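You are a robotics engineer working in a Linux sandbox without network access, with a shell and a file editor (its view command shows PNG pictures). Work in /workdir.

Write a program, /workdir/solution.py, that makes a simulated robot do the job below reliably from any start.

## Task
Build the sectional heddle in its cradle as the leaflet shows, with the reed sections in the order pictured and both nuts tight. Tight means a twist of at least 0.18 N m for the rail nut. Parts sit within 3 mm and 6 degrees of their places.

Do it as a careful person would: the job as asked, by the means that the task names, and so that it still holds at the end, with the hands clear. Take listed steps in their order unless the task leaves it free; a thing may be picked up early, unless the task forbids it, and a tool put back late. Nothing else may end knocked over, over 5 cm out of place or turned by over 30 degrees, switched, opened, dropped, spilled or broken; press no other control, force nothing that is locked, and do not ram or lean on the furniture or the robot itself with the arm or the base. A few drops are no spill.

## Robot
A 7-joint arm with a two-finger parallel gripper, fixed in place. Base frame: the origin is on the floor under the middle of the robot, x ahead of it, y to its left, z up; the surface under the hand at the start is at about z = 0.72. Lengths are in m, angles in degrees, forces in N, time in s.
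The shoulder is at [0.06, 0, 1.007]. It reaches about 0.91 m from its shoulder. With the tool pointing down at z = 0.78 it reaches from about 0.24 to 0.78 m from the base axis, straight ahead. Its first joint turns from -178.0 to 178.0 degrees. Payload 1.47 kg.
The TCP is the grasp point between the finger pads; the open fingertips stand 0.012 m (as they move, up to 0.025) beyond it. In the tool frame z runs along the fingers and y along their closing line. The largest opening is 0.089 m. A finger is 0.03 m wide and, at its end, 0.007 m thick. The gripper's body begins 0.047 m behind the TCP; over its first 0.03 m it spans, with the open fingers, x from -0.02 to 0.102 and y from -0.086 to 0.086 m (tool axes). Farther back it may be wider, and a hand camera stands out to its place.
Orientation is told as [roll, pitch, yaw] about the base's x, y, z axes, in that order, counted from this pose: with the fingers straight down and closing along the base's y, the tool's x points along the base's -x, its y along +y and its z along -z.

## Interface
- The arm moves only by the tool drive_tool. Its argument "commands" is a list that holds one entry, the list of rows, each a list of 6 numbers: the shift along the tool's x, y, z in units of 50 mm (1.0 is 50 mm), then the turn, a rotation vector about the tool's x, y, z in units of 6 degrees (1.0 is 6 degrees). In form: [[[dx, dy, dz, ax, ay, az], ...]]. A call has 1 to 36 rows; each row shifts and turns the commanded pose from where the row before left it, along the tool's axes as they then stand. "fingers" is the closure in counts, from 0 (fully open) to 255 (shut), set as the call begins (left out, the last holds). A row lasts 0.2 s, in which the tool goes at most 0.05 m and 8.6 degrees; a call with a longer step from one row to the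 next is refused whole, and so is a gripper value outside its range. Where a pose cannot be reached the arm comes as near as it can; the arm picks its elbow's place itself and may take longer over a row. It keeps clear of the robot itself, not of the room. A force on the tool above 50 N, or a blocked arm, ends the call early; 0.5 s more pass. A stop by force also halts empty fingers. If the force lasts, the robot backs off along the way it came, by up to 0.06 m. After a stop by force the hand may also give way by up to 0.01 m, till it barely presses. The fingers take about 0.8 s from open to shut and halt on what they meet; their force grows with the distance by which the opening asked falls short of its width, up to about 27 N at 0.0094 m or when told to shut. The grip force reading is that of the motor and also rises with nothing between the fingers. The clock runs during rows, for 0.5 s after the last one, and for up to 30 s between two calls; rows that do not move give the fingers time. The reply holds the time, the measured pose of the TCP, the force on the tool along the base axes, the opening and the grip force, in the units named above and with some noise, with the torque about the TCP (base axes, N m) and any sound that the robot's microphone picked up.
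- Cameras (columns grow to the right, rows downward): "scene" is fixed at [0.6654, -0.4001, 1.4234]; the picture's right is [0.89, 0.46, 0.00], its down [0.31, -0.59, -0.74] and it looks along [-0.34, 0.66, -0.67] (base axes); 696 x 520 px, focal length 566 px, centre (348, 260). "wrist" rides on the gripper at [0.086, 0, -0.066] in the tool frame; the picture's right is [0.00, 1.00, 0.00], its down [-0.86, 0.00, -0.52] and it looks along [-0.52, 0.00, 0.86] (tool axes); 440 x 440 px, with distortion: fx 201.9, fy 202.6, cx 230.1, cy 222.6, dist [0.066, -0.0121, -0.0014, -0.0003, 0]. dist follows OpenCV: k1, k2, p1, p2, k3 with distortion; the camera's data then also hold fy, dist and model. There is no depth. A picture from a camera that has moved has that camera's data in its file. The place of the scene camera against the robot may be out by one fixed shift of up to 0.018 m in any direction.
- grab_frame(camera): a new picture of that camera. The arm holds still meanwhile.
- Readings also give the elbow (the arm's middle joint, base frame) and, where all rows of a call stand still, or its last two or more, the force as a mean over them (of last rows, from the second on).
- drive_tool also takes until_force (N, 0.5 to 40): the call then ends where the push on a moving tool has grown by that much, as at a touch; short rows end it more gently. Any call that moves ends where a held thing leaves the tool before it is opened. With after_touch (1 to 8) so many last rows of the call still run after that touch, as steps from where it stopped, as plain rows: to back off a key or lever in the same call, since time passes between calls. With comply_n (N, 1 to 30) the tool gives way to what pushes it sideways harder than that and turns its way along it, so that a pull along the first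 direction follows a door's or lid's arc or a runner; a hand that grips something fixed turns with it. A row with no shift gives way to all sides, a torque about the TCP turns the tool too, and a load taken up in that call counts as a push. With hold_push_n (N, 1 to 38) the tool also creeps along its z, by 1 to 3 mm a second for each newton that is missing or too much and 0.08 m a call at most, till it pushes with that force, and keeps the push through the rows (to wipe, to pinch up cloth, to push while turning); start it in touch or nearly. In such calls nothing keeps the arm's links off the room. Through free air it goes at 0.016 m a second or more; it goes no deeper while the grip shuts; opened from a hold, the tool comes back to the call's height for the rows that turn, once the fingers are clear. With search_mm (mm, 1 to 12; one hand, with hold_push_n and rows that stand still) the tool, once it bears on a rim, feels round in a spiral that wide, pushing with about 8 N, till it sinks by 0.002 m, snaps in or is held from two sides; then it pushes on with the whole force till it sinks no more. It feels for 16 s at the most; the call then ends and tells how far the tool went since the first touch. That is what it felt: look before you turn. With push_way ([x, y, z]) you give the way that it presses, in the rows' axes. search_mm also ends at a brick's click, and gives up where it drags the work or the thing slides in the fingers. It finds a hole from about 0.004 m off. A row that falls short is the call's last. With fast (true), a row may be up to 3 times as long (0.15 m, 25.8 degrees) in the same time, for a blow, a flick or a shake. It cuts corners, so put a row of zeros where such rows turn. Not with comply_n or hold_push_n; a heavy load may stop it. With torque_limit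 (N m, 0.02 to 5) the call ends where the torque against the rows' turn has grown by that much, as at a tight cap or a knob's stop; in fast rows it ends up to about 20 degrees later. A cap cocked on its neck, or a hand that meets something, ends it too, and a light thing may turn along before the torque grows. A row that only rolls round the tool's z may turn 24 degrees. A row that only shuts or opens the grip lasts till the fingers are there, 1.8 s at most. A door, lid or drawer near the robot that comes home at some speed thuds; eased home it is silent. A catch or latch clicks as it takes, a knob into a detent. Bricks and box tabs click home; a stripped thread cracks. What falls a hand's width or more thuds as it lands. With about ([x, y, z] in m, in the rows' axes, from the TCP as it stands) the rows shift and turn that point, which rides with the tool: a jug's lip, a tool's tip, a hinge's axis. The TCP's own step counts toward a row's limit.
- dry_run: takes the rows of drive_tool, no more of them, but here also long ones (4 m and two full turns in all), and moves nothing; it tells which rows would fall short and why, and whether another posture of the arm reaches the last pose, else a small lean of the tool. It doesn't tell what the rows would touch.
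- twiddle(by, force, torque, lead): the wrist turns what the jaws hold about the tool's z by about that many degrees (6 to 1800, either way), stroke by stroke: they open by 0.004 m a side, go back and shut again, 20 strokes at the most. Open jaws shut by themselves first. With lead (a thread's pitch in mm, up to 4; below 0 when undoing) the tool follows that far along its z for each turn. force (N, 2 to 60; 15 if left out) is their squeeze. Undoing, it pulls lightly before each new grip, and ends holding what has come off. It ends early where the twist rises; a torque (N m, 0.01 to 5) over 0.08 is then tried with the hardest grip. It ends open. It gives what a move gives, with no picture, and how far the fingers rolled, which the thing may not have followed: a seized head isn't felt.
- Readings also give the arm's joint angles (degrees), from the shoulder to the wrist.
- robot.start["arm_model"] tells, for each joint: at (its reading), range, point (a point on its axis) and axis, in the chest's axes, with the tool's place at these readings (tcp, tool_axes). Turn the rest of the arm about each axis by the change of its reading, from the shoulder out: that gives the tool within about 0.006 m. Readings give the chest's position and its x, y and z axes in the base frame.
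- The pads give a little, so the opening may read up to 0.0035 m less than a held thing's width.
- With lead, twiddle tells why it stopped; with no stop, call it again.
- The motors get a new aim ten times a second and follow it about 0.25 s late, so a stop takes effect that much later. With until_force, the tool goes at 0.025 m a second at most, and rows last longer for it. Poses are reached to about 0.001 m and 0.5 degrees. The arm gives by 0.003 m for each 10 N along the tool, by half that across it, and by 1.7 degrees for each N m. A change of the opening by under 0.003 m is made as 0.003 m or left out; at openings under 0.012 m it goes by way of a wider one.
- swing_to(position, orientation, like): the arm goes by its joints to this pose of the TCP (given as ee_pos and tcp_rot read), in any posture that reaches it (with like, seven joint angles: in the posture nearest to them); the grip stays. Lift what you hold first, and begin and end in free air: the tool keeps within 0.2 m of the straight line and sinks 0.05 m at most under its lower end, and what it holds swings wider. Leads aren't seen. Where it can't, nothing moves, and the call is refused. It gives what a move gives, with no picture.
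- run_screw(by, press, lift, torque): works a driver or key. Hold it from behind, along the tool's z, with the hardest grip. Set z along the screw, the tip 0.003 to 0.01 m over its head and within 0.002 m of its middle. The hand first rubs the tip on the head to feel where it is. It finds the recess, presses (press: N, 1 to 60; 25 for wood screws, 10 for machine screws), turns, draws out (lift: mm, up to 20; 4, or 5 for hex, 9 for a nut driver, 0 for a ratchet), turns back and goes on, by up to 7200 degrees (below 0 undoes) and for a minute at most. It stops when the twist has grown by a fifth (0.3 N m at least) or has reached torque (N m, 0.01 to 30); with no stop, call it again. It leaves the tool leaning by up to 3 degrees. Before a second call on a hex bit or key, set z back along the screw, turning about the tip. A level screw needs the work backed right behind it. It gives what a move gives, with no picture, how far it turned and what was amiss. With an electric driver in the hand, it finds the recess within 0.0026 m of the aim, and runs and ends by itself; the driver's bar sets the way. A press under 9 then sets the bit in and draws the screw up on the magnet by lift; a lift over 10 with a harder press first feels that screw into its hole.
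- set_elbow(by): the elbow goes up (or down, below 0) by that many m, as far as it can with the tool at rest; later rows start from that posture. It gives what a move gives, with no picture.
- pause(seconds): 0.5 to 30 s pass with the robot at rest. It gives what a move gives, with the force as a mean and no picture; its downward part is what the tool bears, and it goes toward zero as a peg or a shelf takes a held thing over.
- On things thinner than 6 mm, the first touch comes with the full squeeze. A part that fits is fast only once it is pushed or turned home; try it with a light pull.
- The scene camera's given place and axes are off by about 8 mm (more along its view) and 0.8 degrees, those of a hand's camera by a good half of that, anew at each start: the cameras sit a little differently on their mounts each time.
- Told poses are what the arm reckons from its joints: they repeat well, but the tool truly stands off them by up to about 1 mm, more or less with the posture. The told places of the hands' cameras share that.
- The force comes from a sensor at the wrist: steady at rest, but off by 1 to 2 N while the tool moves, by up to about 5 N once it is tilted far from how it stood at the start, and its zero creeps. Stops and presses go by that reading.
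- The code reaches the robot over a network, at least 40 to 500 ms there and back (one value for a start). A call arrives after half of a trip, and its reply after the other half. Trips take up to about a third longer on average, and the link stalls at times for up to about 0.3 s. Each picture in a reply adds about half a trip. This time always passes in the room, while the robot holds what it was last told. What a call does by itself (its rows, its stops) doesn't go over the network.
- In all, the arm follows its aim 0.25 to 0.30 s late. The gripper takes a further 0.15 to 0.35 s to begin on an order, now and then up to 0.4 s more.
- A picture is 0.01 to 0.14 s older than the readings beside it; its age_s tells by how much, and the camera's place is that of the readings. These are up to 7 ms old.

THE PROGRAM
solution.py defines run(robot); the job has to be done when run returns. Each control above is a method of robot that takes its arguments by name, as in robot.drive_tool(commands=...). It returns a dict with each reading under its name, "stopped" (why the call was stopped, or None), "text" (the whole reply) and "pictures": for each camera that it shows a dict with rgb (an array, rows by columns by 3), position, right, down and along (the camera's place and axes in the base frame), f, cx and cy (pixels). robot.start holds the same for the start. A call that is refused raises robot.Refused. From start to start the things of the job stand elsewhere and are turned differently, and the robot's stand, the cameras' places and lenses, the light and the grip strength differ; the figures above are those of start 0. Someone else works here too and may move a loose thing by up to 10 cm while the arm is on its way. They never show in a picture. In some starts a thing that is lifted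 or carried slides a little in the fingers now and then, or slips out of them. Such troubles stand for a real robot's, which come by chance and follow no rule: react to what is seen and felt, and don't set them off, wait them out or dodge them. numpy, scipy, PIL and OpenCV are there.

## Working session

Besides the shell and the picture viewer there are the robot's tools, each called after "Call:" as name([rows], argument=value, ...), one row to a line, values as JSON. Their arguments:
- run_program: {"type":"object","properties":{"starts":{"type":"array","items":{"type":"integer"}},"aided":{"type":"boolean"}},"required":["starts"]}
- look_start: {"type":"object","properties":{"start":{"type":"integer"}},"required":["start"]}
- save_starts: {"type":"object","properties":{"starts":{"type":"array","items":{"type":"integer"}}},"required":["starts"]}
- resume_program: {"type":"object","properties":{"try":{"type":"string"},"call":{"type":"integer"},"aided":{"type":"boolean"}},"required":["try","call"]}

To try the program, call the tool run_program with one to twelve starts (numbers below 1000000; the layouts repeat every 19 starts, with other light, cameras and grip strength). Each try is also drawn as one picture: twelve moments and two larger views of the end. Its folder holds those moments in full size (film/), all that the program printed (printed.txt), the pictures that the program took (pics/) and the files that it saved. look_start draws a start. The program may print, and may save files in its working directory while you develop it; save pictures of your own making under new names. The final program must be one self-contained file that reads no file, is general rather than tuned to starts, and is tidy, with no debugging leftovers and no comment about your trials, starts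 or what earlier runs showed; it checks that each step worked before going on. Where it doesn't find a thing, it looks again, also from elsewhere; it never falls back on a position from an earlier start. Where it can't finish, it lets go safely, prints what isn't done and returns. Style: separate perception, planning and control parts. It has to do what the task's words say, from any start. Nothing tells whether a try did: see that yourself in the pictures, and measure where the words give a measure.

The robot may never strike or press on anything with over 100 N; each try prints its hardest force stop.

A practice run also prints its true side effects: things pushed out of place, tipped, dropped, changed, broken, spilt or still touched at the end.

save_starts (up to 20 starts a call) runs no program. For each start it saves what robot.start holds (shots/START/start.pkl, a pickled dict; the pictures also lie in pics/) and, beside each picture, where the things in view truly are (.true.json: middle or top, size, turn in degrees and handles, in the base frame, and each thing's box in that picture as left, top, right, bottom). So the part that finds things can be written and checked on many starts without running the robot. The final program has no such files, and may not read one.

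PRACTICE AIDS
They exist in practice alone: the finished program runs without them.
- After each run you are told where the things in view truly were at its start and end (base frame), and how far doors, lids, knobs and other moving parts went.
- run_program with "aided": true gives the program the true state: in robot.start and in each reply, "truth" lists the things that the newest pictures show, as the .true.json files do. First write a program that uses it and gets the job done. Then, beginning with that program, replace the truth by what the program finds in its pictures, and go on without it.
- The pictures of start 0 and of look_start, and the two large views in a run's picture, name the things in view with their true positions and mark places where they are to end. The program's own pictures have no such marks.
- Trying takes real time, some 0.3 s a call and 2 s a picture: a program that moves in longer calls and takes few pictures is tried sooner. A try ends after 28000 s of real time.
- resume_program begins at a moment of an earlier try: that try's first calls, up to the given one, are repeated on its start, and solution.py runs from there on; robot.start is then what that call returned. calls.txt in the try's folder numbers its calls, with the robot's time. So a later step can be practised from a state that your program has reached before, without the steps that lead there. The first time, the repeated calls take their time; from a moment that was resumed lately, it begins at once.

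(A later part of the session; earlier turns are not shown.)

```bash
cd /workdir && cat src/e_*.py
```

```text
# ======================================================================================
# Planning
# ======================================================================================

CRUISE_HEIGHT = 1.08


class Kinematics:
    """The arm's joints, for telling which poses it reaches with its elbow up."""

    def __init__(self, start):
        model = start["arm_model"]
        chest = frame(np.array(start["chest axes"]).T, start["chest position"])
        self.zero, self.limits = np.array(model["at"]) * DEG, np.array(model["range"]) * DEG
        self.points = moved(chest, model["point"])
        self.axes = unit(np.array(model["axis"]) @ chest[:3, :3].T)
        self.tool = chest @ frame(Rotation.from_matrix(np.array(model["tool_axes"]).T).as_matrix(), model["tcp"])
        self.shoulder = self.points[0]

    def forward(self, joints):
        pose, axes, points = np.eye(4), [], []
        for axis, point, angle in zip(self.axes, self.points, joints - self.zero):
            axes.append(pose[:3, :3] @ axis)
            points.append(moved(pose, point))
            spin = cv2.Rodrigues(axis * angle)[0]
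            pose = pose @ frame(spin, point - spin @ point)
        pose = pose @ self.tool
        return pose, np.c_[np.cross(axes, pose[:3, 3] - np.array(points)), axes].T

    def solve(self, pose):
        """Joint angles for the pose, or None if it is out of reach."""
        out = pose[:2, 3] - self.shoulder[:2]
        bearing = np.arctan2(out[1], out[0])
        joints = np.array([bearing, 20 * DEG, 0, 100 * DEG, 0, 60 * DEG, wrap(bearing - heading(pose))])
        used = [0, 1, 3, 4, 5, 6]
        for _ in range(30):
            now, jacobian = self.forward(joints)
            miss = np.r_[pose[:3, 3] - now[:3, 3], cv2.Rodrigues(pose[:3, :3] @ now[:3, :3].T)[0].ravel()]
            if norm(miss) < 5e-4:
                return wrap(joints)
            jacobian = jacobian[:, used]
            step = np.linalg.solve(jacobian.T @ jacobian + 1e-4 * np.eye(6), jacobian.T @ miss)
            joints[used] += step / max(1, np.abs(step).max() / 0.4)
        return None

    def reaches(self, pose, least_bend=40 * DEG):
        joints = self.solve(pose)
        return (joints is not None and joints[3] > least_bend
                and (np.minimum(joints - self.limits[:, 0], self.limits[:, 1] - joints) > 15 * DEG).all())

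    def drawn_in(self, pose):
        """The pose, shifted toward the robot as far as is needed to reach it."""
        inward = unit(self.shoulder[:2] - pose[:2, 3])
        for step in np.arange(0, 0.25, 0.01):
            nearer = shift(*(inward * step)) @ pose
            joints = self.solve(nearer)
            if joints is not None and joints[3] > 38 * DEG:
                return nearer
        return pose


def hand_pose(place, yaw=0.0, tilt=0.0):
    """The tool pointing down at a place. At yaw 0 its camera is on the place's -x side; a tilt raises the camera."""
    return place @ turn("z", yaw) @ TOOL_DOWN @ turn("y", tilt)


def lookout_poses():
    """High views all round the front of the robot."""
    return [hand_pose(turn("z", bearing * DEG) @ shift(0.4, 0, CRUISE_HEIGHT), -90 * DEG) for bearing in (-50, 0, 50, 100, -100)]


def survey_poses(cradle, variant):
    """Views along the table from both ends, varied enough to calibrate the hand's camera."""
    cradle = cradle @ shift(0.025 * np.sin(2.4 * variant), 0.02 * (np.cos(2.4 * variant) - 1))
    stations = [(-0.31, -0.04, 0.20, 0, 15), (-0.17, 0.02, 0.18, 0, -18), (-0.06, 0.06, 0.23, 0, 22),
                (0.06, 0.06, 0.23, 0, 22), (0.05, -0.09, 0.18, 0, 15), (0.22, 0.0, 0.19, 0, 0),
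                (0.26, -0.04, 0.21, -90, 0), (0.31, -0.04, 0.20, 180, 15), (0.17, 0.02, 0.18, 180, -18),
                (-0.02, -0.08, 0.18, 180, 20), (-0.22, 0.0, 0.19, 180, 0), (-0.22, -0.04, 0.21, -90, 0)]
    return [hand_pose(cradle @ shift(x, y, z), yaw * DEG, tilt * DEG) for x, y, z, yaw, tilt in stations]


def inspection_poses(cradle):
    """Slanting views of the heddle's front."""
    return [hand_pose(cradle @ shift(-side * 0.08, -0.09, 0.18), (90 - side * 55) * DEG, -10 * DEG) for side in (-1, 1)]


def poses_along(start, end, spin, shares):
    """Poses at these shares of the straight way; spin is the turn about the vertical."""
    rest = untwist(inv(turn("z", spin) @ start) @ end)[3:]
    return [frame((turn("z", share * spin) @ start @ twist(np.r_[0, 0, 0, share * rest]))[:3, :3],
                  start[:3, 3] + share * (end[:3, 3] - start[:3, 3])) for share in shares]


def row_shares(start, end, spin, step):
    """The share of the way that is done after each row, eased at both ends."""
    rest = untwist(inv(turn("z", spin) @ start) @ end)[3:]
    length = max(distance(start, end) / step, (abs(spin) + norm(rest)) / (8 * DEG))
    speeds = np.r_[0.25, 0.6, np.ones(int(np.ceil(length)) - 1), 0.6, 0.25] if length > 0.5 else np.ones(1)
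    return np.cumsum(speeds) / speeds.sum()


def line(start, end, step, spin=0.0):
    return poses_along(start, end, spin, row_shares(start, end, spin, step))


class Terrain:
    """How high the things stand over each spot of the table."""

    CELL, HALF = 2 * MM, np.array([0.7, 0.45])

    def __init__(self, origin, parts):
        self.table, self.to_table = origin[2, 3], inv(levelled(origin))
        self.heights, self.grown = np.zeros((2 * self.HALF[::-1] / self.CELL).astype(int), np.float32), {}
        bodies = [moved(part.pose, solid.corners) for part in parts for solid in part.shape.solids]
        for corners in sorted(bodies, key=lambda corners: corners[:, 2].max()):
            cv2.fillConvexPoly(self.heights, cv2.convexHull(self.cells(corners)), corners[:, 2].max())

    def cells(self, points):
        cells = ((moved(self.to_table, points)[:, :2] + self.HALF) / self.CELL).round()
        return np.clip(cells, 0, np.array(self.heights.shape[::-1]) - 1).astype(np.int32)

    def overlap(self, points, margin):
        """How far the points have to rise to keep the margin from all things."""
        if margin not in self.grown:
            size = 2 * round(margin / self.CELL) + 1
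            self.grown[margin] = cv2.dilate(self.heights, cv2.getStructuringElement(cv2.MORPH_ELLIPSE, (size, size)))
        columns, rows = self.cells(points).T
        return (self.grown[margin][rows, columns] + margin - points[:, 2]).max()

    def room(self, points):
        """The margin that the points keep to the sides, in coarse steps; half of it will do from above."""
        for margin in np.array([14, 8, 4, 2]) * MM * (points[:, 2].min() > self.table + 0.3 * MM):
            if margin and self.overlap(points, margin) < margin / 2 + 0.5 * MM:
                return margin
        return 0.0

    def route(self, start, end, spin, cloud, step):
        """Rows that rise from the start, cross over all things and finish at or above the end."""
        shares = np.r_[0, row_shares(start, end, spin, step)]
        fine = np.interp(np.arange(3 * len(shares) - 2) / 3, np.arange(len(shares)), shares)
        needs = []
        for pose in poses_along(start, end, spin, fine):
            points = moved(pose, cloud)
            needs.append(pose[2, 3] + max(0, self.overlap(points, 14 * MM), self.table + 20 * MM - points[:, 2].min()))
        rows = np.arange(len(shares))
        needs = (np.array(needs) - np.maximum(np.abs(rows[:, None] - np.arange(len(fine)) / 3) - 0.7, 0) * step).max(1)
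        heights = np.minimum(np.maximum.accumulate(needs), np.maximum.accumulate(needs[::-1])[::-1])
        poses = [shift(z=z - pose[2, 3]) @ pose for z, pose in zip(heights, poses_along(start, end, spin, shares))]
        return line(start, poses[0], step) + poses[1:]


class Grip:
    """A way to hold a part: the tool's pose in the part's frame, and how much the choice is disliked.

    The hand comes down the place's z axis, tilted; the place lies between the pads, this deep from their tips."""

    def __init__(self, place, width, depth, tilt, cost=0.0, aside=0.0, slack=14 * MM):
        self.pads = np.array([aside, 0, fingertip(width) - depth])
        self.tool = hand_pose(place, 0, tilt) @ shift(*-self.pads)
        self.width, self.opening, self.tilt, self.cost = width, round(min(width + slack, FULL_OPENING), 3), tilt, cost

    def cloud(self):
        return np.vstack([hand_cloud(self.opening), hand_cloud(self.width)])

    def clears(self, shape):
        """Whether only the pads touch the part."""
        points = moved(inv(self.tool), shape.cloud)
        return all(solid.clearance(points).min() > 2 * MM for solid in [*HAND_BODY, HAND_CAMERA, *finger_solids(self.opening)])


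def top_grip(x, z, width, depth, yaw, tilt=0.0, cost=0.0):
    return Grip(shift(z=z) @ turn("z", yaw) @ shift(x), width, depth, tilt, cost + abs(tilt) / (5 * DEG) + (tilt < 0))


@functools.lru_cache(maxsize=None)
def grips_for(shape):
    """Grips from the part's top, the cheapest first."""
    ends, around = (0, np.pi), np.arange(24) * 15 * DEG
    tilts = np.array([0, 8, 14, -10, 20, 26, 32, -20]) * DEG
    if shape is REED:
        grips = [top_grip(0, 93 * MM, REED_THICKNESS, 11 * MM, yaw, tilt) for yaw in ends for tilt in tilts]
    elif shape is STUDDED_RAIL:
        grips = [top_grip(x * MM, 16 * MM, RAIL_WIDTH, 10 * MM, yaw, 0, abs(x) / 10)
                 for yaw in ends for x in (0, -20, 20, -40, 40, -60, 60)]
    elif shape is GROOVED_RAIL:
        grips = [top_grip(-x * MM, 12 * MM, RAIL_WIDTH, 8 * MM, yaw, 0, cost)
                 for yaw in ends for x, cost in ((62, 0), (80, 2), (30, 4), (0, 4))]
    elif shape is POST:
        grips = [top_grip(0, 64 * MM, 2 * POST_RADIUS, 12 * MM, yaw, tilt) for yaw in around for tilt in tilts]
    else:
        ways = [(0, tilt) for tilt in tilts] + list(itertools.product((-8, 8), tilts[:4]))
        grips = [top_grip(x * MM, 7.5 * MM + FINGER_WIDTH / 2 * np.sin(abs(tilt)), 2 * NUT_RADIUS, 5.5 * MM, yaw, tilt, abs(x) / 3)
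                 for yaw in around for x, tilt in ways]
    return sorted(grips, key=lambda grip: grip.cost)


STRAIGHT_NUT_GRIPS = [grip for grip in grips_for(NUT) if not grip.cost]
ON_SIDE = turn("y", -np.pi / 2)
ON_FACE = turn("z", -np.pi / 2) @ ON_SIDE
END_TO_END = ON_SIDE @ turn("z", np.pi / 2)


def low_grips(place, width, reach, cost=0.0):
    """Grips on a lying part, for which the fingertips' lowest corner goes this far under the place."""
    grips, half = [], FINGER_WIDTH / 2
    for yaw, tilt, slack in block((0, np.pi), np.array([-32, -20, -10, 0, 12, 24, 36, 45, 52, 58]) * DEG, (14 * MM, 6 * MM)):
        aside = reach * np.sin(tilt) - half * np.clip(tilt / (35 * DEG), -1, 1)
        depth = (reach - half * abs(np.sin(tilt)) - aside * np.sin(tilt)) / np.cos(tilt)
        grips.append(Grip(place @ turn("z", yaw), width, depth, tilt, cost + 2 * (slack < 10 * MM), aside, slack))
    return grips


@functools.lru_cache(maxsize=None)
def fallen_grips_for(shape):
    """Grips on a part that has fallen over, the cheapest first. The table's columns: where along the part,
    how it lies, the width, the reach (all in millimetres) and the cost."""
    table = {REED: [(93, ON_FACE, 44, 2.5, 0), (54, ON_FACE, 42, 2.5, 2), (19, ON_FACE, 44, 2.5, 3),
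                    (93, ON_SIDE, 8, 0, 0), (54, ON_SIDE, 4, 0, 2), (15, ON_SIDE, 8, 0, 3)],
             POST: [(64, ON_SIDE, 18, 7, 0), (39, ON_SIDE, 18, 7, 1), (14, ON_SIDE, 18, 7, 0), (39, END_TO_END, 78, 7, 3)],
             NUT: [(7.5, ON_SIDE, 26, 9, 0), (6, END_TO_END, 12, 6, 3)]
             + [(7.5, turn("z", k * 30 * DEG) @ turn("x", np.pi), 26, 3, 0) for k in range(6)],
             STUDDED_RAIL: [(z, shift(x) @ turn("z", yaw) @ ON_FACE, 6, 9, abs(z - 85) / 15)
                            for x, z, yaw in block(span(STUD_X), (65, 85, 100), (0, np.pi))]}
    grips = [grip for z, lying, width, reach, cost in table.get(shape, [])
             for grip in low_grips(shift(z=z * MM) @ lying, width * MM, reach * MM, cost)]
    return sorted((grip for grip in grips if grip.clears(shape)), key=lambda grip: grip.cost)


def way_in(tool):
    """The direction from which open fingers come: from as nearly above as their pads allow."""
    return unit(np.eye(3)[2] - tool[2, 1] * tool[:3, 1])


class Plan:
    """How a part gets to its seat: the grip, its turn on the seat and the side from which it comes down."""

    def __init__(self, part, grip, seat, turned, aside):
        self.part, self.grip, self.seat, self.turned, self.aside = part, grip, seat, turned, aside

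    def tool_at(self, offset):
        """The tool's pose that puts the held part at this offset from its seat."""
        return self.seat.pose @ offset @ self.turned @ inv(self.part.pose)

    def offset_at(self, tool):
        return inv(self.seat.pose) @ tool @ self.part.pose @ inv(self.turned)


class Planner:
    """Chooses grips that are clear of all things and within reach, both where a part is and where it goes."""

    def __init__(self, kinematics, bench):
        self.kinematics, self.bench = kinematics, bench

    def terrain(self, without=None):
        return Terrain(self.bench.origin, [part for part in self.bench.others(without) if not part.held])

    def final_terrain(self, without):
        """The table as it will be when only the nuts are left to fit."""
        seats = [seat for seat in self.bench.seats() if seat.shape is not NUT]
        staying = [part for part in self.bench.others(without) if part.name not in {seat.name for seat in seats}]
        return Terrain(self.bench.origin, staying + seats)

    def strain(self, tool, grip, terrain, rise):
        """How awkward it is to bring the hand to this pose from a little higher; infinite if it cannot be done."""
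        slant, roll = np.arccos(np.clip(-tool[2, 2], -1, 1)), np.arcsin(abs(tool[2, 1]))
        if slant > 62 * DEG or roll > 36 * DEG or abs(moved(terrain.to_table @ tool, [0, 0, -0.3])[0]) > 0.56:
            return np.inf
        points = moved(tool, grip.cloud)
        room = terrain.room(points)
        if room and roll > 3 * DEG:
            room = min(room, *[terrain.room(points + way_in(tool) * back) for back in (10 * MM, 35 * MM)])
        if not (room and self.kinematics.reaches(tool) and self.kinematics.reaches(shift(z=rise) @ tool, 30 * DEG)):
            return np.inf
        return 12 * MM / room + (slant / (30 * DEG)) ** 2

    def usable(self, grips, pose, terrain):
        """Those of the grips that can be taken on a part at this pose, with their costs."""
        for grip in grips:
            strain = self.strain(pose @ grip.tool, grip, terrain, 45 * MM)
            if strain < np.inf:
                yield grip, grip.cost + strain

    def aside(self, seat):
        """A reed comes down a little away from its neighbour, and the grooved rail where it hides nothing."""
        if seat.shape is REED:
            xs = [moved(inv(seat.pose), reed.pose[:3, 3]) for reed in self.bench.shaped(REED) if not reed.held]
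            return shift(x=-4 * MM * sum(np.sign(x[0]) for x in xs if 30 * MM < norm(x) < 60 * MM))
        return shift(y=-35 * MM * (seat.shape is GROOVED_RAIL))

    def turns(self, seat, grip):
        """The part's possible turns on the seat, with their costs. The camera should look along the heddle."""
        if seat.shape.is_round:
            x, y = grip.tool[:2, 1].round(6) + 0.0
            flips = [np.eye(4)] + [POST.flip] * (seat.shape is POST and grip not in grips_for(POST))
            return [(flip @ turn("z", k * np.pi / 4 + np.arctan2(x, y)), 2 * (k % 4 > 0)) for k in range(8) for flip in flips]
        return [(turned, 3 * (seat.shape is REED and (turned @ grip.tool)[0, 0] > 0))
                for turned in (np.eye(4), turn("z", np.pi))]

    def choose(self, part, grips, seats, hand):
        """The best plan for bringing the part to one of the seats, or None."""
        terrain, best, least = self.terrain(part), None, np.inf
        for grip, cost in self.usable(grips, part.pose, terrain):
            if grip.cost + 2 > least:
                break
            tool = part.pose @ grip.tool
            for seat in seats:
                for turned, dislike in self.turns(seat, grip):
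                    there = seat.pose @ turned @ grip.tool
                    total = cost + dislike + np.abs(wrap(np.diff([heading(x) for x in (hand, tool, there)]))).sum() / np.pi
                    total += distance(tool, there) / 0.2 * (len(seats) > 1)
                    if total + 0.8 < least and abs(there[2, 1]) < 0.05:
                        total += self.strain(there, grip, terrain, seat.guided + 20 * MM)
                        if total < least:
                            best, least = Plan(part, grip, seat, turned, self.aside(seat)), total
        return best

    def fitting(self, part, seat, hand):
        """A plan that brings the part to its place in the heddle, or None."""
        return self.choose(part, STRAIGHT_NUT_GRIPS if part.shape is NUT else grips_for(part.shape), [seat], hand)

    def awkward(self, pose, nut):
        """Whether a nut at this pose could not be gripped straight when its turn comes."""
        return not any(self.usable(STRAIGHT_NUT_GRIPS, pose, self.final_terrain(nut)))

    def clearings(self, part, rests, margin):
        """Seats on free spots of the table for a part that rests in one of these ways, the nearest first."""
        cradle, terrain, seats = self.bench.shaped(CRADLE)[0], self.terrain(part), []
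        for rest in rests:
            points = moved(rest, part.shape.cloud)
            rest = shift(*-moved(rest, part.shape.middle)[:2], -points[:, 2].min()) @ rest
            points = moved(rest, part.shape.cloud)
            for x, y in itertools.product(np.arange(-0.39, 0.4, 0.03), np.arange(-0.145, 0.11, 0.015)):
                inside = np.abs(points[:, 0] + x).max() < 0.44 and points[:, 1].min() + y > -0.16
                if inside and terrain.overlap(moved(cradle.pose, points + (x, y, 0)), margin) < 0:
                    seats.append(Seat(part.name, part.shape, cradle, shift(x, y) @ rest))
        return sorted(seats, key=lambda seat: distance(seat.pose, part.pose))

    def holders(self, part):
        """Free places where the part can stand till it is gripped from its top."""
        terrain = self.terrain(part)
        if part.shape is REED:
            return [slot for slot in self.bench.slots() if terrain.overlap(moved(slot.pose, [[0, 0, 20 * MM]]), 4 * MM) < 0]
        seats = self.clearings(part, [np.eye(4)], 24 * MM)
        if part.shape is NUT:
            terrain = self.final_terrain(part)
        grips = [grip for grip in grips_for(part.shape) if not grip.cost]
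        return [seat for seat in seats[::3] if any(self.usable(grips[::3], seat.pose, terrain))]

    def relocation(self, nut, hand):
        """A plan that brings an awkward nut to a better spot, or None."""
        return self.choose(nut, grips_for(NUT), self.holders(nut), hand)

    def righting(self, part, hand):
        """A plan that stands a fallen part up, or else lays it down where that can be done next; or None."""
        grips, holders, terrain = fallen_grips_for(part.shape), self.holders(part), self.terrain(part)
        usable = [grip for grip, _ in self.usable(grips, part.pose, terrain)]
        plan = self.choose(part, usable, holders, hand)
        if plan or not usable:
            return plan
        good = [grip for grip in grips if grip.cost < 2 and any(
            self.strain(seat.pose @ turned @ grip.tool, grip, terrain, seat.guided + 20 * MM) < 8
            for seat in holders for turned, _ in self.turns(seat, grip) if abs((turned @ grip.tool)[2, 1]) < 0.05)]
        lying = inv(ON_FACE if part.shape is REED else ON_SIDE)
        for seat in self.clearings(part, [turn("z", k * np.pi / 4) @ lying for k in range(8)], 16 * MM):
            if any(cost < 8 for _, cost in self.usable(good, seat.pose, terrain)):
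                plan = self.choose(part, usable, [seat], hand)
                if plan:
                    return plan
        return None
```

```bash
cd /workdir && cat src/f_*.py src/g_*.py; cat dev/x_rec.py dev/x_drop.py dev/build.py dev/brief.sh dev/show.sh
```

```text
# ======================================================================================
# Control: the arm
# ======================================================================================

class Setback(Exception):
    """A step did not work out and has to be tried afresh."""


class Arm:
    """Moves the hand in base coordinates and takes pictures."""

    def __init__(self, robot):
        self.robot, self.reply = robot, robot.start
        self.kinematics = Kinematics(robot.start)
        self.hand_camera, self.room_camera = Camera(True), Camera(False)
        self.aim, self.held_width = self.pose, None

    @property
    def pose(self):
        axes = Rotation.from_euler("xyz", self.reply["tcp_rot"], degrees=True).as_matrix()
        return frame(axes @ TOOL_DOWN[:3, :3], self.reply["ee_pos"])

    @property
    def gap(self):
        return float(np.clip(self.reply["finger_gap"], 0, FULL_OPENING))

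    @property
    def holding(self):
        return self.held_width is not None and abs(self.gap - self.held_width) < 3.5 * MM

    def drive(self, rows, **options):
        """One call. Tells whether it was stopped, and raises if that was not asked for or the load is gone."""
        self.reply = self.robot.drive_tool(commands=[np.round(rows, 6).tolist()], **options)
        stopped = self.reply["stopped"]
        if self.held_width and not self.holding:
            self.aim = self.pose
            raise Setback("the part is not in the fingers")
        if stopped and not {"until_force", "hold_push_n"} & set(options):
            self.aim = self.pose
            raise Setback(f"the move ended early ({stopped})")
        return bool(stopped)

    def follow(self, path, rest=0, **options):
        """Drives through the poses, one a row, then stands for some rows. Tells whether a touch ended it."""
        path = list(path)
        path += [path[-1] if path else self.aim] * rest
        while path:
            chunk, path = path[:36], path[36:]
            touched = self.drive([untwist(inv(a) @ b) / spreads(50, 50, 50, 6, 6, 6)
                                  for a, b in zip([self.aim] + chunk, chunk)], **options)
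            start, self.aim = self.aim, chunk[-1]
            if touched:
                way = unit(self.aim[:3, 3] - start[:3, 3])
                self.aim = shift(*(way * (way @ (self.pose - self.aim)[:3, 3]))) @ self.aim
            miss = untwist(inv(self.aim) @ self.pose)
            if norm(miss[:3]) > 6 * MM or norm(miss[3:]) > 2.5 * DEG:
                self.aim = self.pose
            if touched:
                return True
        return False

    def spin_to(self, target):
        """The turn about the vertical that leads to the target, the way round that the last joint allows."""
        spin = wrap(heading(target) - heading(self.aim))
        joints, now = self.kinematics.solve(target), np.array(self.reply["joint angles"]) * DEG
        if joints is not None and distance(self.aim, target) + abs(spin) * 0.1 > 0.03:
            expected = (joints - now) @ [1, 0, np.cos(now[1]), 0, 0, 0, -1]
            spin += 2 * np.pi * np.round((expected - spin) / (2 * np.pi))
        return spin

    def move(self, target, step=0.01, rest=0):
        self.follow(line(self.aim, target, step, wrap(heading(target) - heading(self.aim))), rest)

    def rise(self, height, rest=0):
        self.move(shift(z=height) @ self.aim, 0.015, rest)

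    def feel(self, target, force, rest=0):
        """A slow straight move that ends at a touch. Tells whether it did."""
        count = max(1, int(np.ceil(distance(self.aim, target) / (5 * MM))))
        path = poses_along(self.aim, target, 0.0, np.arange(1, count + 1) / count)
        return self.follow(path, rest, until_force=force)

    def sink(self, depth, force, rest=0):
        return self.feel(shift(z=-depth) @ self.aim, force, rest)

    def settle(self, force):
        """Presses down and gives way to the sides, so that a chamfer can lead the held part in."""
        down = self.aim[:3, :3].T @ [0, 0, -1]
        self.drive(np.zeros((8, 6)), hold_push_n=force, comply_n=1, push_way=down.tolist())
        self.aim = self.pose

    def open(self, gap):
        counts = np.interp(gap / MM, [0, 18.8, 29.6, 36.8, 54, 71.6, 88.8], [255, 200, 170, 150, 100, 50, 0])
        self.held_width = None
        self.follow([], 3, fingers=int(round(counts)))

    def close(self, width):
        self.held_width = width
        self.follow([], 5, fingers=255)

    def twiddle(self, torque, pitch):
        """Turns a nut down for a while. Tells whether the torque was reached."""
        self.held_width = None
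        self.reply = self.robot.twiddle(by=1800, force=15, torque=torque, lead=pitch / MM)
        self.aim = self.pose
        return "torque asked for" in (self.reply["stopped"] or "")

    def swing(self, target):
        """Goes to a pose in free air and arrives with the elbow up."""
        joints = self.kinematics.solve(target)
        angles = Rotation.from_matrix(target[:3, :3] @ TOOL_DOWN[:3, :3].T).as_euler("xyz", degrees=True)
        try:
            if joints is not None:
                self.reply = self.robot.swing_to(position=target[:3, 3].tolist(), orientation=angles.tolist(),
                                                 like=(joints / DEG).tolist())
                self.aim = self.pose
        except self.robot.Refused:
            pass
        self.follow(line(self.aim, target, 0.03, self.spin_to(target)), 1)

    def raise_elbow(self):
        """The elbow wanders sideways over many moves; this puts it back on top."""
        if abs(self.reply["joint angles"][2]) > 30:
            print("   elbow", self.reply["joint angles"], self.reply["elbow"], self.reply["ee_pos"])  # DEV
            self.reply = self.robot.set_elbow(by=0.3)
            print("   elbow", self.reply["joint angles"], self.reply["elbow"], self.reply["ee_pos"], self.reply["time"])  # DEV

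    def look(self):
        """A picture from the hand. The moves that follow are reckoned from the pose that it tells."""
        view = View(self.robot.grab_frame(camera="wrist")["pictures"]["wrist"], self.hand_camera, self.gap)
        self.aim = view.tool
        return view

    def look_from_room(self):
        return View(self.robot.grab_frame(camera="scene")["pictures"]["scene"], self.room_camera, self.gap, self.pose)


# ======================================================================================
# Control: handling the parts
# ======================================================================================

HOVER = 3.5 * MM
NUT_TORQUE, THREAD_PITCH = 0.26, 1 * MM
NUDGES = [(0, 0, 0), (0, 0, 0), (1, 0, 0), (-1, 0, 0), (0, 1, 0), (0, -1, 0), (0, 0, 1), (0, 0, -1),
          (1, 1, 0), (-1, -1, 0), (1, -1, 0), (-1, 1, 0), (2, 0, 0), (-2, 0, 0)]


class Handler:
    """Picks parts up and fits them to their seats, by sight and by touch."""

    def __init__(self, arm, bench, planner):
        self.arm, self.bench, self.planner = arm, bench, planner
        self.hold = self.way_back = None

    def travel(self, target, rest=4):
        """Goes over all things to the target, or to a pose straight above it."""
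        arm = self.arm
        cloud = hand_cloud(round(arm.gap + 1 * MM, 3))
        if self.hold:
            cloud = np.vstack([cloud, moved(self.hold.part.pose, self.hold.part.shape.cloud) + (0, 0, 5 * MM)])
        step = 0.025 if self.hold else 0.033
        arm.follow(self.planner.terrain().route(arm.aim, target, arm.spin_to(target), cloud, step), rest)

    def tour(self, poses):
        """Takes a picture from each pose, or from as near to it as the arm gets."""
        views = []
        for pose in poses:
            self.travel(self.arm.kinematics.drawn_in(pose), rest=5)
            self.arm.raise_elbow()
            views.append(self.arm.look())
        return views

    def watch(self):
        view = self.arm.look()
        self.hold.update(view, self.bench.parts)
        return view

    def reach(self, part, grip):
        """Brings the open fingers round a part."""
        arm = self.arm
        arm.open(grip.opening)
        self.travel(shift(z=45 * MM) @ part.pose @ grip.tool)
        arm.raise_elbow()
        if not self.bench.confirm(part, [arm.look()], AT_KNOWN_HEIGHT):
            raise Setback(f"the {part.name} is not where it was")
        target = part.pose @ grip.tool
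        arm.move(shift(z=max(35 * MM, arm.aim[2, 3] - target[2, 3] - 10 * MM)) @ target)
        if arm.feel(target, 6):
            raise Setback(f"the fingers met something on the way to the {part.name}")

    def pick(self, part, grip):
        arm = self.arm
        self.reach(part, grip)
        arm.close(grip.width)
        cradle, socket = self.bench.shaped(CRADLE)[0], {REED: TENON, POST: PEG_HEIGHT}.get(part.shape, 0.0)
        home = Seat(part.name, part.shape, cradle, inv(cradle.pose) @ levelled(part.pose), socket)
        self.way_back = Plan(part, grip, home, np.eye(4), np.eye(4))
        if part.shape is POST:
            self.bench.parts.append(Part("peg", PEG, part.pose))
        view = arm.look()
        print("   closed", arm.gap, untwist(inv(part.pose @ grip.tool) @ view.tool) / U)  # DEV
        self.hold = Hold(part, grip, view.tool)
        self.hold.update(view, self.bench.parts)
        arm.rise(30 * MM, 3)
        self.watch()

    def aim(self, plan, offset, tolerance):
        """Looks and corrects till the held part is at this offset from its seat."""
        swivel = np.clip(tolerance / np.abs(plan.part.shape.points[:, 0]).max(), 0.15 * DEG, 0.6 * DEG)
        for gain in 1.0, 0.7, 0.7, 0.7, 0.7, None:
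            view = self.watch()
            self.bench.confirm(plan.seat.base, [view], NEARLY_KNOWN)
            miss = untwist(inv(offset) @ plan.offset_at(view.tool))
            print("   miss", miss / U)  # DEV
            miss[3:] *= np.abs(miss[3:]) > [0.7 * DEG, max(swivel, 0.4 * DEG), swivel]
            if gain is None or (norm(miss[:2]) < tolerance and abs(miss[2]) < 3 * tolerance and not miss[3:].any()):
                return
            place = plan.seat.pose @ offset
            self.arm.move(place @ inv(twist(gain * miss)) @ inv(place) @ view.tool, rest=2)

    def height_left(self, plan):
        """How far the higher end of the held part is above its seat."""
        ends = [(x, 0, 0) for x in span(np.abs(plan.part.shape.points[:, 0]).max())]
        offset = plan.offset_at(self.watch().tool)
        print("   left", untwist(offset) / U, self.arm.reply["wrist_force"], self.arm.reply["ft_torque"])  # DEV
        return moved(offset, ends)[:, 2].max()

    def bring(self, plan):
        """Carries the held part to just over its seat."""
        arm, over = self.arm, plan.aside @ shift(z=plan.seat.guided + 14 * MM)
        self.travel(plan.tool_at(over))
        height = plan.offset_at(arm.aim)[2, 3]
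        if height > over[2, 3] + 20 * MM:
            self.aim(plan, plan.aside @ shift(z=height), 1.5 * MM)
            arm.feel(plan.tool_at(over), 5, rest=2)
        self.bench.confirm(plan.seat.base, [self.watch()], AT_KNOWN_HEIGHT)
        arm.move(plan.tool_at(shift(z=plan.seat.guided + 8 * MM)))
        arm.move(plan.tool_at(shift(z=plan.seat.guided + HOVER)), rest=2)

    def enter(self, plan):
        """Feels the held part past the rim of its seat. Where it lands on the rim, it tries a little aside."""
        arm, guided = self.arm, plan.seat.guided
        spacing, inside = 1.8 * MM if plan.part.shape is REED else 1.1 * MM, max(guided - 4 * MM, 3 * MM)
        for x, y, swivel in np.array(NUDGES) * spacing:
            self.aim(plan, upright(x, y, guided + HOVER, swivel / STUD_X), 0.6 * MM)
            touched = arm.sink(HOVER + 8 * MM, 5, rest=1)
            left = self.height_left(plan)
            if touched and left > inside and plan.part.shape.is_round:
                arm.settle(6)
                left = self.height_left(plan)
            if left <= inside:
                return left
            arm.rise(guided + HOVER - plan.offset_at(arm.aim)[2, 3], 2)
        raise Setback(f"the {plan.part.name} does not go in")

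    def place(self, plan):
        """Puts the held part on its seat and presses it home; a nut goes as far as its thread."""
        self.bring(plan)
        left = self.enter(plan)
        if plan.seat.guided:
            for force in 6, 12, 20:
                self.arm.sink(left + 5 * MM, force)
                left = self.height_left(plan)
                if left < 2 * MM or plan.part.shape is NUT:
                    break
            else:
                raise Setback(f"the {plan.part.name} does not go home")
        plan.part.pose, plan.part.held = plan.seat.pose @ plan.turned, False
        if plan.part.shape is NUT and plan.seat.guided:
            plan.part.pose = shift(z=left) @ plan.part.pose
        self.hold = None

    def withdraw(self, part, grip):
        """Lets go, backs off and checks that the part has stayed."""
        self.arm.open(grip.opening)
        for rise in 45 * MM, 30 * MM:
            self.arm.rise(rise, 3)
            if self.bench.shows(part, [self.arm.look()]):
                return
        self.bench.parts.remove(part)
        raise Setback(f"the {part.name} did not stay in place")

    def screw(self, nut, seat, grip):
        """Turns the nut between the fingers down till it is tight."""
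        arm = self.arm
        for _ in range(6):
            tight = arm.twiddle(NUT_TORQUE, THREAD_PITCH)
            print("   twiddle", arm.reply["fingers rolled"], arm.reply["strokes"], arm.reply["ft_torque"])  # DEV
            nut.pose = seat.pose @ shift(z=0 if tight else 2 * MM)
            if not self.bench.confirm(nut, [arm.look()], ON_THREAD):
                raise Setback("the nut is not on its stud")
            print("   nut at", untwist(inv(seat.pose) @ nut.pose) / U, untwist(inv(seat.pose) @ arm.aim @ inv(grip.tool)) / U)  # DEV
            height = (inv(seat.pose) @ nut.pose)[2, 3]
            if tight and height < 2 * MM:
                nut.pose, nut.tight = seat.pose, True
                return
            place = upright(*seat.pose[:2, 3], nut.pose[2, 3] + 1.5 * MM, heading(arm.aim) - heading(grip.tool))
            arm.move(place @ grip.tool, rest=2)
        raise Setback("the nut does not get tight")

    def let_go(self):
        """Puts a part that is still held back where it came from, and frees the hand."""
        arm = self.arm
        try:
            if self.hold and arm.holding:
                arm.rise(0.0)
                self.place(self.way_back)
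        except Setback:
            if arm.holding:
                arm.sink(0.2, 5)
        if self.hold:
            self.bench.parts.remove(self.hold.part)
        self.hold = None
        arm.open(min(max(arm.gap, arm.held_width or 0) + 12 * MM * bool(arm.held_width), FULL_OPENING))
        arm.rise(max(0.0, self.bench.origin[2, 3] + 0.19 - arm.aim[2, 3]))


# ======================================================================================
# The job
# ======================================================================================

ROUNDS = 8


class Builder:
    def __init__(self, robot):
        self.arm = Arm(robot)
        self.bench = self.planner = self.handler = None

    def find_cradle(self):
        """Spots the cradle from the room's camera, or else from the hand at several bearings."""
        arm = self.arm
        cradle = spot_cradle(View(arm.robot.start["pictures"]["scene"], arm.room_camera, arm.gap, arm.pose))
        arm.rise(max(0, CRUISE_HEIGHT - arm.aim[2, 3]))
        for pose in lookout_poses():
            if cradle is None:
                arm.swing(pose)
                cradle = next((x for x in map(spot_cradle, (arm.look_from_room(), arm.look())) if x is not None), None)
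        if cradle is None:
            raise Setback("the cradle is not in sight")
        first = survey_poses(cradle, 0)[0]
        arm.swing(arm.kinematics.drawn_in(shift(z=CRUISE_HEIGHT - first[2, 3]) @ first))
        self.bench = Bench(cradle)
        self.planner = Planner(arm.kinematics, self.bench)
        self.handler = Handler(arm, self.bench, self.planner)

    def survey(self, variant):
        """Looks the table over, from other places for each variant, and takes stock."""
        self.bench.take_stock(self.handler.tour(survey_poses(self.bench.origin, variant)))
        print("survey", len(REC.log), untwist(self.arm.hand_camera.error) / U)  # DEV
        print([(part.name, *(untwist(inv(self.bench.origin) @ part.pose) / U)[[0, 1, 2]].round().astype(int).tolist(), round(float(getattr(part, "share", 0)), 2), *np.round(part.tint if part.shape is REED else []).astype(int).tolist()) for part in self.bench.parts])  # DEV
        if self.bench.missing():
            raise Setback("not found: " + ", ".join(self.bench.missing()))

    def carry_out(self, plan):
        print("   grip", round(heading(inv(self.bench.origin) @ plan.part.pose @ plan.grip.tool) / DEG), round(heading(plan.turned @ plan.grip.tool) / DEG), plan.grip.tilt / DEG, plan.grip.tool[:3, 3] / MM)  # DEV
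        self.handler.pick(plan.part, plan.grip)
        self.handler.place(plan)
        if plan.part.shape is NUT and plan.seat.guided:
            self.handler.screw(plan.part, plan.seat, plan.grip)
        self.handler.withdraw(plan.part, plan.grip)

    def stage_nuts(self):
        """Moves nuts that could not be gripped straight at the end to where they can."""
        for nut in self.bench.loose("nut"):
            plan = self.planner.awkward(nut.pose, nut) and self.planner.relocation(nut, self.arm.aim)
            if plan:
                print("relocating", len(REC.log), plan.seat.on_base[:2, 3])  # DEV
                self.carry_out(plan)

    def fill(self, seat):
        self.stage_nuts()
        print(seat.name, self.arm.reply["time"], len(REC.log))  # DEV
        for part in sorted(self.bench.loose(seat.name), key=lambda part: distance(part.pose, seat.pose)):
            plan = self.planner.fitting(part, seat, self.arm.aim)
            if plan:
                return self.carry_out(plan)
        raise Setback(f"no way was found to bring the {seat.name} to its place")

    def tighten(self, nut, seat):
        """Finishes a nut that is on its stud already."""
        grip = next(self.planner.usable(STRAIGHT_NUT_GRIPS, nut.pose, self.planner.terrain(nut)), [None])[0]
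        if not grip:
            raise Setback("no way was found to grip the nut on its stud")
        self.handler.reach(nut, grip)
        self.handler.screw(nut, seat, grip)
        self.handler.withdraw(nut, grip)

    def undone(self):
        """The seats that still need work, in the leaflet's order, each with what sits there."""
        pairs = [(seat, self.bench.occupant(seat)) for seat in self.bench.seats()]
        return [(seat, part) for seat, part in pairs if not part or (part.shape is NUT and not part.tight)]

    def inspect(self):
        """The names of the heddle's parts that a last look does not bear out."""
        views = self.handler.tour(inspection_poses(self.bench.origin))
        self.arm.rise(80 * MM)
        return [seat.name for seat in self.bench.seats() if not self.bench.shows(self.bench.occupant(seat), views)]

    def build(self):
        """Each round begins with a survey and goes on till the job is done or something goes wrong."""
        for variant in range(ROUNDS):
            try:
                if not self.bench or not self.bench.shaped(CRADLE):
                    self.find_cradle()
                self.survey(variant)
                while self.undone():
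                    seat, part = self.undone()[0]
                    self.tighten(part, seat) if part else self.fill(seat)
                doubts = ", ".join(self.inspect())
                print(f"Fitted, but not borne out at the end: {doubts}." if doubts else "The heddle is built and tight.")
                return
            except Setback as setback:
                print(f"Setback: {setback}.")
                print(len(REC.log))  # DEV
                if self.handler:
                    self.handler.let_go()
        names = [seat.name for seat, _ in self.undone()] if self.bench and self.bench.seats() else ["everything"]
        print("Not done:", ", ".join(names) or "the last check")


def run(robot):
    Builder(robot).build()
import pickle as _pk, time as _time, traceback as _tb
np.set_printoptions(precision=2,suppress=True,linewidth=220)
class _Rec:
    def __init__(s,robot):
        s._r=robot; s.start=robot.start; s.Refused=robot.Refused; s.log=[('start',{},robot.start)]
    def __getattr__(s,name):
        f=getattr(s._r,name)
        def call(**k):
            try: r=f(**k)
            except s.Refused as e:
                s.log.append((name,k,str(e))); print('   REFUSED',name,e); raise
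            s.log.append((name,k,r))
            if r.get('stopped'): print('   [%d] %s stopped: %s F=%s'%(len(s.log)-1,name,r['stopped'],r.get('wrist_force')))
            return r
        return call
_run=run
def run(robot):
    rec=_Rec(robot); globals()['REC']=rec
    t=_time.process_time()
    import io,contextlib
    out=io.StringIO()
    try:
        with contextlib.redirect_stdout(out): _run(rec)
    except Exception: print(_tb.format_exc()[-600:]); out.write(_tb.format_exc())
    open('out.txt','w').write(out.getvalue())
    print(' | '.join(l[:90] for l in out.getvalue().splitlines() if l.startswith(('Setback','The hed','Not done','Fitted'))))
    print('cpu',_time.process_time()-t,'calls',len(rec.log))
    _pk.dump(rec.log,open('log.pkl','wb'))
import pickle as _pk2
def run(robot):
    rng=np.random.default_rng(int(abs(sum(robot.start['ee_pos']))*1e4))
    b=Builder(robot);b.find_cradle();b.survey(0);h=b.handler;arm=b.arm;cases=[]
    def drop(seat):
        for part in sorted(b.bench.loose(seat.name),key=lambda p:distance(p.pose,seat.pose)):
            plan=b.planner.choose(part,seat,arm.aim)
            if plan: break
        else: return
        try:
            h.pick(part,plan.grip)
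            target=plan.tool_at(plan.aside@shift(z=seat.guided+14*MM))
            cloud=np.vstack([hand_cloud(round(arm.gap+MM,3)),moved(part.pose,part.shape.cloud)+(0,0,5*MM)])
            path=b.planner.terrain().route(arm.aim,target,arm.spin_to(target),cloud,.025)
            k=int(rng.uniform(.05,.8)*len(path));arm.follow(path[:k]);arm.held_width=None
            at=path[min(k+2,len(path)-1)]@part.pose
            arm.follow(path[k:k+5],2,fingers=int(np.interp(plan.grip.width/MM+5,[0,18.8,29.6,36.8],[255,200,170,150])))
        except Setback: at=arm.aim@part.pose if part.held else part.pose
        b.bench.parts.remove(part);h.hold=None;arm.held_width=None;arm.rise(max(0,.92-arm.aim[2,3]))
        arm.open(.06)
        a=len(REC.log);h.tour(survey_poses(b.bench.origin,len(cases)+1))
        cases.append(dict(name=part.name,at=at,first=a,last=len(REC.log),error=arm.hand_camera.error,origin=b.bench.origin,parts=[(p.name,p.pose,p.tint) for p in b.bench.parts]))
        _pk2.dump(cases,open('cases.pkl','wb'))
    if RAIL_ONLY: return drop(b.bench.seats()[0])
    b.fill(b.bench.seats()[0])
    chosen=set(rng.choice(6,3,replace=False)+1)
    for i in range(1,11):
        seat=b.bench.seats()[i]
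        if i in chosen or i in(7,10) or (i==9 and rng.random()<.5): drop(seat)
        elif i<7:
            try: b.fill(seat)
            except Setback: h.let_go()
import sys,glob
src=''.join(open(f).read() for f in sorted(glob.glob('/workdir/src/*.py')))
if not sys.argv[1:]: src=''.join(l for l in src.splitlines(True) if not l.rstrip().endswith('# DEV'))
src=src.rstrip()+'\n'
for extra in sys.argv[1:]:
    src+='\n\n'+open(f'/workdir/dev/x_{extra}.py').read()
compile(src,'s','exec')
open('/workdir/solution.py','w').write(src)
print(len(src.splitlines()),'lines')
#!/bin/bash
# condensed log up to the n-th setback
/workdir/dev/show.sh $1 | awk -v N=${2:-9} '/^Setback/{n++} n<N || (n==N && /^Setback/)' | python3 -c "
import sys,re
out=''
for l in sys.stdin:
    l=l.rstrip();s=l.strip();w=s.split()
    if not w: continue
    if not l.startswith(' '):
        out+='\n'+(l[:100] if not l.startswith('[(') else 'stock '+' '.join(re.findall(r'\'(\w)\w* reed\', [-\d]+, [-\d]+, [-\d]+, ([\d.]+)',l).__repr__().replace('\'','').replace(',','').split()))
    elif w[0]=='miss': out+='.'
    elif w[0]=='hold':
        if 'SLID' in s: out+=' SLID'+re.search(r'\[.*?\]',s).group(0)
    elif w[0]=='left': out+=' L'+re.search(r'\[.*?\]',s).group(0).replace('[ ','[').split(']')[0].split()[2].join('[]')
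    elif w[0]=='confirm':
        v=float(re.search(r' ([\d.]+) \[',s).group(1))
        if v<.55: out+=' c(%s %.2f)'%(w[1],v)
    elif w[0]=='shows': out+=' shows '+re.search(r' ([\d.]+) \[',s).group(1)
    elif 'TOUCH' in s: out+=' T'+w[0]
    elif w[0] in('closed',): pass
    elif w[0]=='grip': out+=' g%s/%s/%s'%tuple(w[1:4])
    else: out+=' {'+s[:140]+'}'
print(out)
"
#!/bin/bash
sed 's/drive_tool stopped: stopped in row \([0-9]*\): the force on the tool changed by as much as was asked; the commanded pose now lies on the row.s line, as far along as the tool got/TOUCH \1/; s/  */ /g' /workdir/runs/$1/out.txt
```

```bash
cd /workdir && dev/brief.sh 012_start6 2 | cut -c1-900; echo ----; dev/show.sh 012_start6 | awk '/^grooved rail/{n++} n==1' | head -90 | cut -c1-200
```

```text
leaflet 0.1444041460972243 69 73
survey 28 [ 2.11 -5.18 -3.18 -0.07 0.09 -0.03]
stock [(b 0.68) (w 0.65) (y 0.63) (w 0.62) (b 0.61) (r 0.57) (r 0.53) (y 0.73)]
studded rail 60.2 28 g1/0/0.0 {[35] drive_tool stopped: stopped in row 8: the held thing left the tool; the commanded pose is now the measured one F=[-0.1, 0.1, 0.1]}
Setback: the part is not in the fingers.
36
survey 62 [ 2.06 -5.24 -3.01 -0.05 0.11 -0.01]
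stock [(b 0.68) (w 0.65) (y 0.63) (w 0.62) (b 0.61) (r 0.57) (r 0.53) (y 0.73)]
studded rail 152.8 62 g1/0/0.0...... L[4.79] T[88] L[-0.58] shows 0.95
blue reed 202.8 93 g-180/180/0.0... L[7.05] T[113] L[0.71] shows 0.78
white reed 245.2 118 g-180/180/0.0..... L[7.15] T[142] L[-0.21] shows 0.68
yellow reed 286.6 147 g-180/180/0.0.... L[6.38] T[169] L[-0.07] shows 0.68
yellow reed 327.0 174 g180/180/0.0.. L[7.08] T[192] L[-0.26] shows 0.77
white reed 364.7 197 g-180/180/0.0.... L[6.91] T[219] L[-0.23] shows 0.77
blue reed 405.1 224 g179/180/0.0... L[6.64] T[244] L[-1.11] shows 0.83
post 444.7 249 g-180/180/0.0. L[105.7] T[265] L[-0.39] shows 0.78
post 481.7 270 g-180/180/0.0.. L[105.26] T[288] L[0.11] shows 0.91
grooved rail 522.0 293 g180/180/0.0 c(studded 0.00). c(studded 0.00). c(studded 0.00). T[311] L[32.17] c(studded 0.00). c(studded 0.00). c(studded 0.00). c(studded 0.00). c(studded 0.00). T[323] L[33.52] c(studded 0.00). c(studded 0.00). c(studded 0.00). c(studded 0.00). c(studded 0.00). c(studded 0.00). T[337] L[34.05] c(studded 0.00). c(studded 0.00). T[343] L[33.6] c(studded 0.00). c(studded 0.00). c(studded 0.00). c(studded 0.00). c(studded 0.00). c(studded 0.00). T[357] L[32.94] c(studded 0.00). c(studded 0.00). c(studded 0.00). T[365] L[31.08] c(studded 0.00). c(studded 0.00). c(studded 0.00). c(studded 0.00). c(studded 0.00). c(studded 0.00). T[379] L[33.79] c(studded 0.00). c(studded 0.00). c(studded 0.00). c(studded 0.00). c(studded 0.00). T[391] L[30.91] c(studded 0.00). c(studded 0.00). c(studded 0.00). c(studded 0.00). c(studded 0.00). c(studded 0.00). T[405] L[31.85] c(studd
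Setback: the grooved rail does not go in.
----
grooved rail 522.0 293
 grip 180 180 0.0 [-62. 0. 29.42]
 confirm grooved rail 0.96 [-0.22 0.2 0. 0. 0.01 0.02]
 closed 0.026 [-0.11 -0.05 0.4 0.09 -0.07 -0.24]
 hold [0. 0. 0.] [-0.07 0.92 0.82] [ 0.12 -0.24 -0.01 0.29 -0.05 -0.09]
 hold [0. 0. 0.] [-0.07 0.84 0.8 ] [ 0.11 -0.18 -0.01 0.16 -0.08 -0.05]
 hold [-0.75 0. 0. ] [-0.07 0.88 0.84] [ 0.06 0. -0. 0.04 -0.06 0.01]
 confirm studded rail 0.92 [-0.51 0.4 -0. 0. -0.01 0.15]
 hold [0. 0. 0.] [-0.05 0.67 0.53] [ 0.15 0.08 0.01 -0.16 0.2 0.06]
 confirm studded rail 0.0 [ 0. -0. 0. -0. -0. -0.]
 miss [ 0.57 -0.46 1.13 0.1 -0.16 -0.54]
 hold [0. 0. 0.] [-0.06 0.7 0.63] [ 0.17 0.34 0.01 -0.28 0.19 0.16]
 confirm studded rail 0.0 [ 0. -0. 0. -0. -0. -0.]
 miss [ 0.05 -0.23 0.26 0.06 -0.15 -0.2 ]
 hold [0. 0. 0.] [-0.08 0.71 0.62] [ 0.14 0.3 0. -0.29 0.19 0.14]
 confirm studded rail 0.0 [ 0. -0. 0. -0. -0. -0.]
 miss [-0.02 -0.19 0.19 0.05 -0.13 -0.2 ]
 [311] TOUCH 4 F=[-1.6, 0.4, -1.6]
 hold [0. 0. 0.] [-0.08 0.67 0.61] [ 0.16 0.18 0. -0.2 0.15 0.06]
 left [-0.82 -1. 32.17 0.25 0.15 -0.52] [-1.6, 0.4, -1.6] [0.18, 0.15, -0.44]
 hold [0. 0. 0.] [-0.07 0.64 0.54] [ 0.15 0.26 0.01 -0.23 0.18 0.1 ]
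 confirm studded rail 0.0 [ 0. -0. 0. -0. -0. -0.]
 miss [-0.88 -1. 0.06 0.26 0.14 -0.32]
 hold [0. 0. 0.] [-0.07 0.67 0.57] [ 0.14 0.31 0. -0.16 0.15 0.14]
 confirm studded rail 0.0 [ 0. -0. 0. -0. -0. -0.]
 miss [ 0.35 -0.23 0.13 0.29 0.09 -0.47]
 hold [0. 0. 0.] [-0.08 0.67 0.55] [ 0.14 0.3 0. -0.17 0.15 0.14]
 confirm studded rail 0.0 [ 0. -0. 0. -0. -0. -0.]
 miss [ 0.33 -0.55 0.05 0.12 0.04 -0.3 ]
 hold [0. 0. 0.] [-0.07 0.66 0.52] [ 0.15 0.26 0. -0.15 0.15 0.12]
 confirm studded rail 0.0 [ 0. -0. 0. -0. -0. -0.]
 miss [-0.06 -0.37 -0. 0.16 -0.02 -0.32]
 hold [0. 0. 0.] [-0.09 0.67 0.65] [ 0.14 0.41 0. -0.26 0.14 0.18]
 confirm studded rail 0.0 [ 0. -0. 0. -0. -0. -0.]
 miss [-0.29 -0.53 0.07 -0.32 -0.01 -0.03]
 [323] TOUCH 4 F=[-1.7, 0.6, -1.4]
 hold [0. 0. 0.] [-0.08 0.67 0.6 ] [ 0.14 0.18 0. -0.2 0.14 0.05]
 left [-0.7 -0.65 33.52 0.06 -0.3 -0.45] [-1.7, 0.6, -1.4] [0.15, 0.14, -0.42]
 hold [0. 0. 0.] [-0.08 0.68 0.58] [ 0.15 0.32 0. -0.23 0.18 0.15]
 confirm studded rail 0.0 [ 0. -0. 0. -0. -0. -0.]
 miss [-1.34 -0.85 0.01 0.03 -0.3 -0.21]
 hold [0. 0. 0.] [-0.07 0.67 0.57] [ 0.13 0.22 0. -0.27 0.16 0.14]
 confirm studded rail 0.0 [ 0. -0. 0. -0. -0. -0.]
 miss [-0.16 -0.2 0.64 -0.05 -0.33 -0.4 ]
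 hold [0. 0. 0.] [-0.07 0.65 0.53] [ 0.14 0.29 0. -0.2 0.15 0.14]
 confirm studded rail 0.0 [ 0. -0. 0. -0. -0. -0.]
 miss [-0.15 -0.41 0.49 -0.13 -0.39 -0.22]
 hold [0. 0. 0.] [-0.06 0.63 0.54] [ 0.14 0.34 0. -0.19 0.13 0.17]
 confirm studded rail 0.0 [ 0. -0. 0. -0. -0. -0.]
 miss [ 0.08 -0.23 -0.26 -0.11 -0.55 -0.22]
 hold [0. 0. 0.] [-0.06 0.67 0.54] [ 0.15 0.29 0. -0.2 0.15 0.15]
 confirm studded rail 0.0 [ 0. -0. 0. -0. -0. -0.]
 miss [ 0.14 -0.13 0.03 -0.05 -0.26 -0.31]
 hold [0. 0. 0.] [-0.08 0.63 0.54] [ 0.12 0.3 0. -0.25 0.13 0.16]
 confirm studded rail 0.0 [ 0. -0. 0. -0. -0. -0.]
 miss [ 0.11 -0.58 -0.19 -0.39 -0.46 -0.06]
 [337] TOUCH 3 F=[-1.7, 0.3, -1.3]
 hold [0. 0. 0.] [-0.09 0.67 0.68] [ 0.15 0.28 0. -0.22 0.1 0.09]
 left [ 0.74 -0.56 34.05 -0.28 -0.43 -0.26] [-1.7, 0.3, -1.3] [0.06, 0.08, -0.37]
 hold [0. 0. 0.] [-0.09 0.61 0.59] [ 0.15 0.36 0. -0.19 0.12 0.11]
 confirm studded rail 0.0 [ 0. -0. 0. -0. -0. -0.]
 miss [ 2.35 -0.58 -1.81 -0.36 0.19 -0.04]
 hold [0. 0. 0.] [-0.09 0.59 0.61] [ 0.16 0.43 0. -0.23 0.14 0.13]
 confirm studded rail 0.0 [ 0. -0. 0. -0. -0. -0.]
 miss [ 0.57 -0.12 0.22 -0.4 0.08 0.02]
 [343] TOUCH 4 F=[-1.3, 0.1, -1.5]
 hold [0. 0. 0.] [-0.07 0.62 0.6 ] [ 0.21 0.15 0. -0.17 0.14 0.07]
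 left [-1.23 -0.78 33.6 -0.19 -0.37 -0.45] [-1.3, 0.1, -1.5] [0.16, 0.07, -0.29]
 hold [0. 0. 0.] [-0.09 0.64 0.5 ] [ 0.2 0.17 0. -0.15 0.13 0.1 ]
 confirm studded rail 0.0 [ 0. -0. 0. -0. -0. -0.]
 miss [-1.25 -2.07 0.21 -0.17 -0.5 -0.29]
 hold [0. 0. 0.] [-0.08 0.62 0.51] [ 0.19 0.23 0. -0.15 0.15 0.11]
 confirm studded rail 0.0 [ 0. -0. 0. -0. -0. -0.]
 miss [ 0.5 -0.8 -0. -0.23 -0.4 -0.51]
 hold [0. 0. 0.] [-0.09 0.64 0.62] [ 0.19 0.34 0. -0.23 0.17 0.15]
 confirm studded rail 0.0 [ 0. -0. 0. -0. -0. -0.]
 miss [ 0.28 -0.55 0.04 -0.32 -0.24 -0.3 ]
 hold [0. 0. 0.] [-0.1 0.64 0.63] [ 0.18 0.36 0. -0.19 0.14 0.16]
 confirm studded rail 0.0 [ 0. -0. 0. -0. -0. -0.]
 miss [ 0.35 -0.44 -0. -0.27 -0.25 -0.26]
 hold [0. 0. 0.] [-0.1 0.62 0.6 ] [ 0.19 0.28 0. -0.23 0.12 0.13]
 confirm studded rail 0.0 [ 0. -0. 0. -0. -0. -0.]
 miss [ 0.34 -0.49 -0.03 -0.31 -0.26 -0.28]
 hold [0. 0. 0.] [-0.1 0.66 0.61] [ 0.18 0.3 0. -0.27 0.12 0.11]
 confirm studded rail 0.0 [ 0. -0. 0. -0. -0. -0.]
 miss [ 0.21 -0.7 -0.3 -0.42 -0.31 -0.27]
 [357] TOUCH 4 F=[-1.6, 0.1, -1.9]
 hold [0. 0. 0.] [-0.08 0.59 0.55] [ 0.17 0.21 0.01 -0.25 0.19 0.09]
 left [-0.35 0.6 32.94 -0.26 0.33 -0.93] [-1.6, 0.1, -1.9] [0.16, 0.08, -0.35]
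 hold [0. 0. 0.] [-0.07 0.61 0.49] [ 0.17 0.11 0.01 -0.18 0.16 0.03]
```

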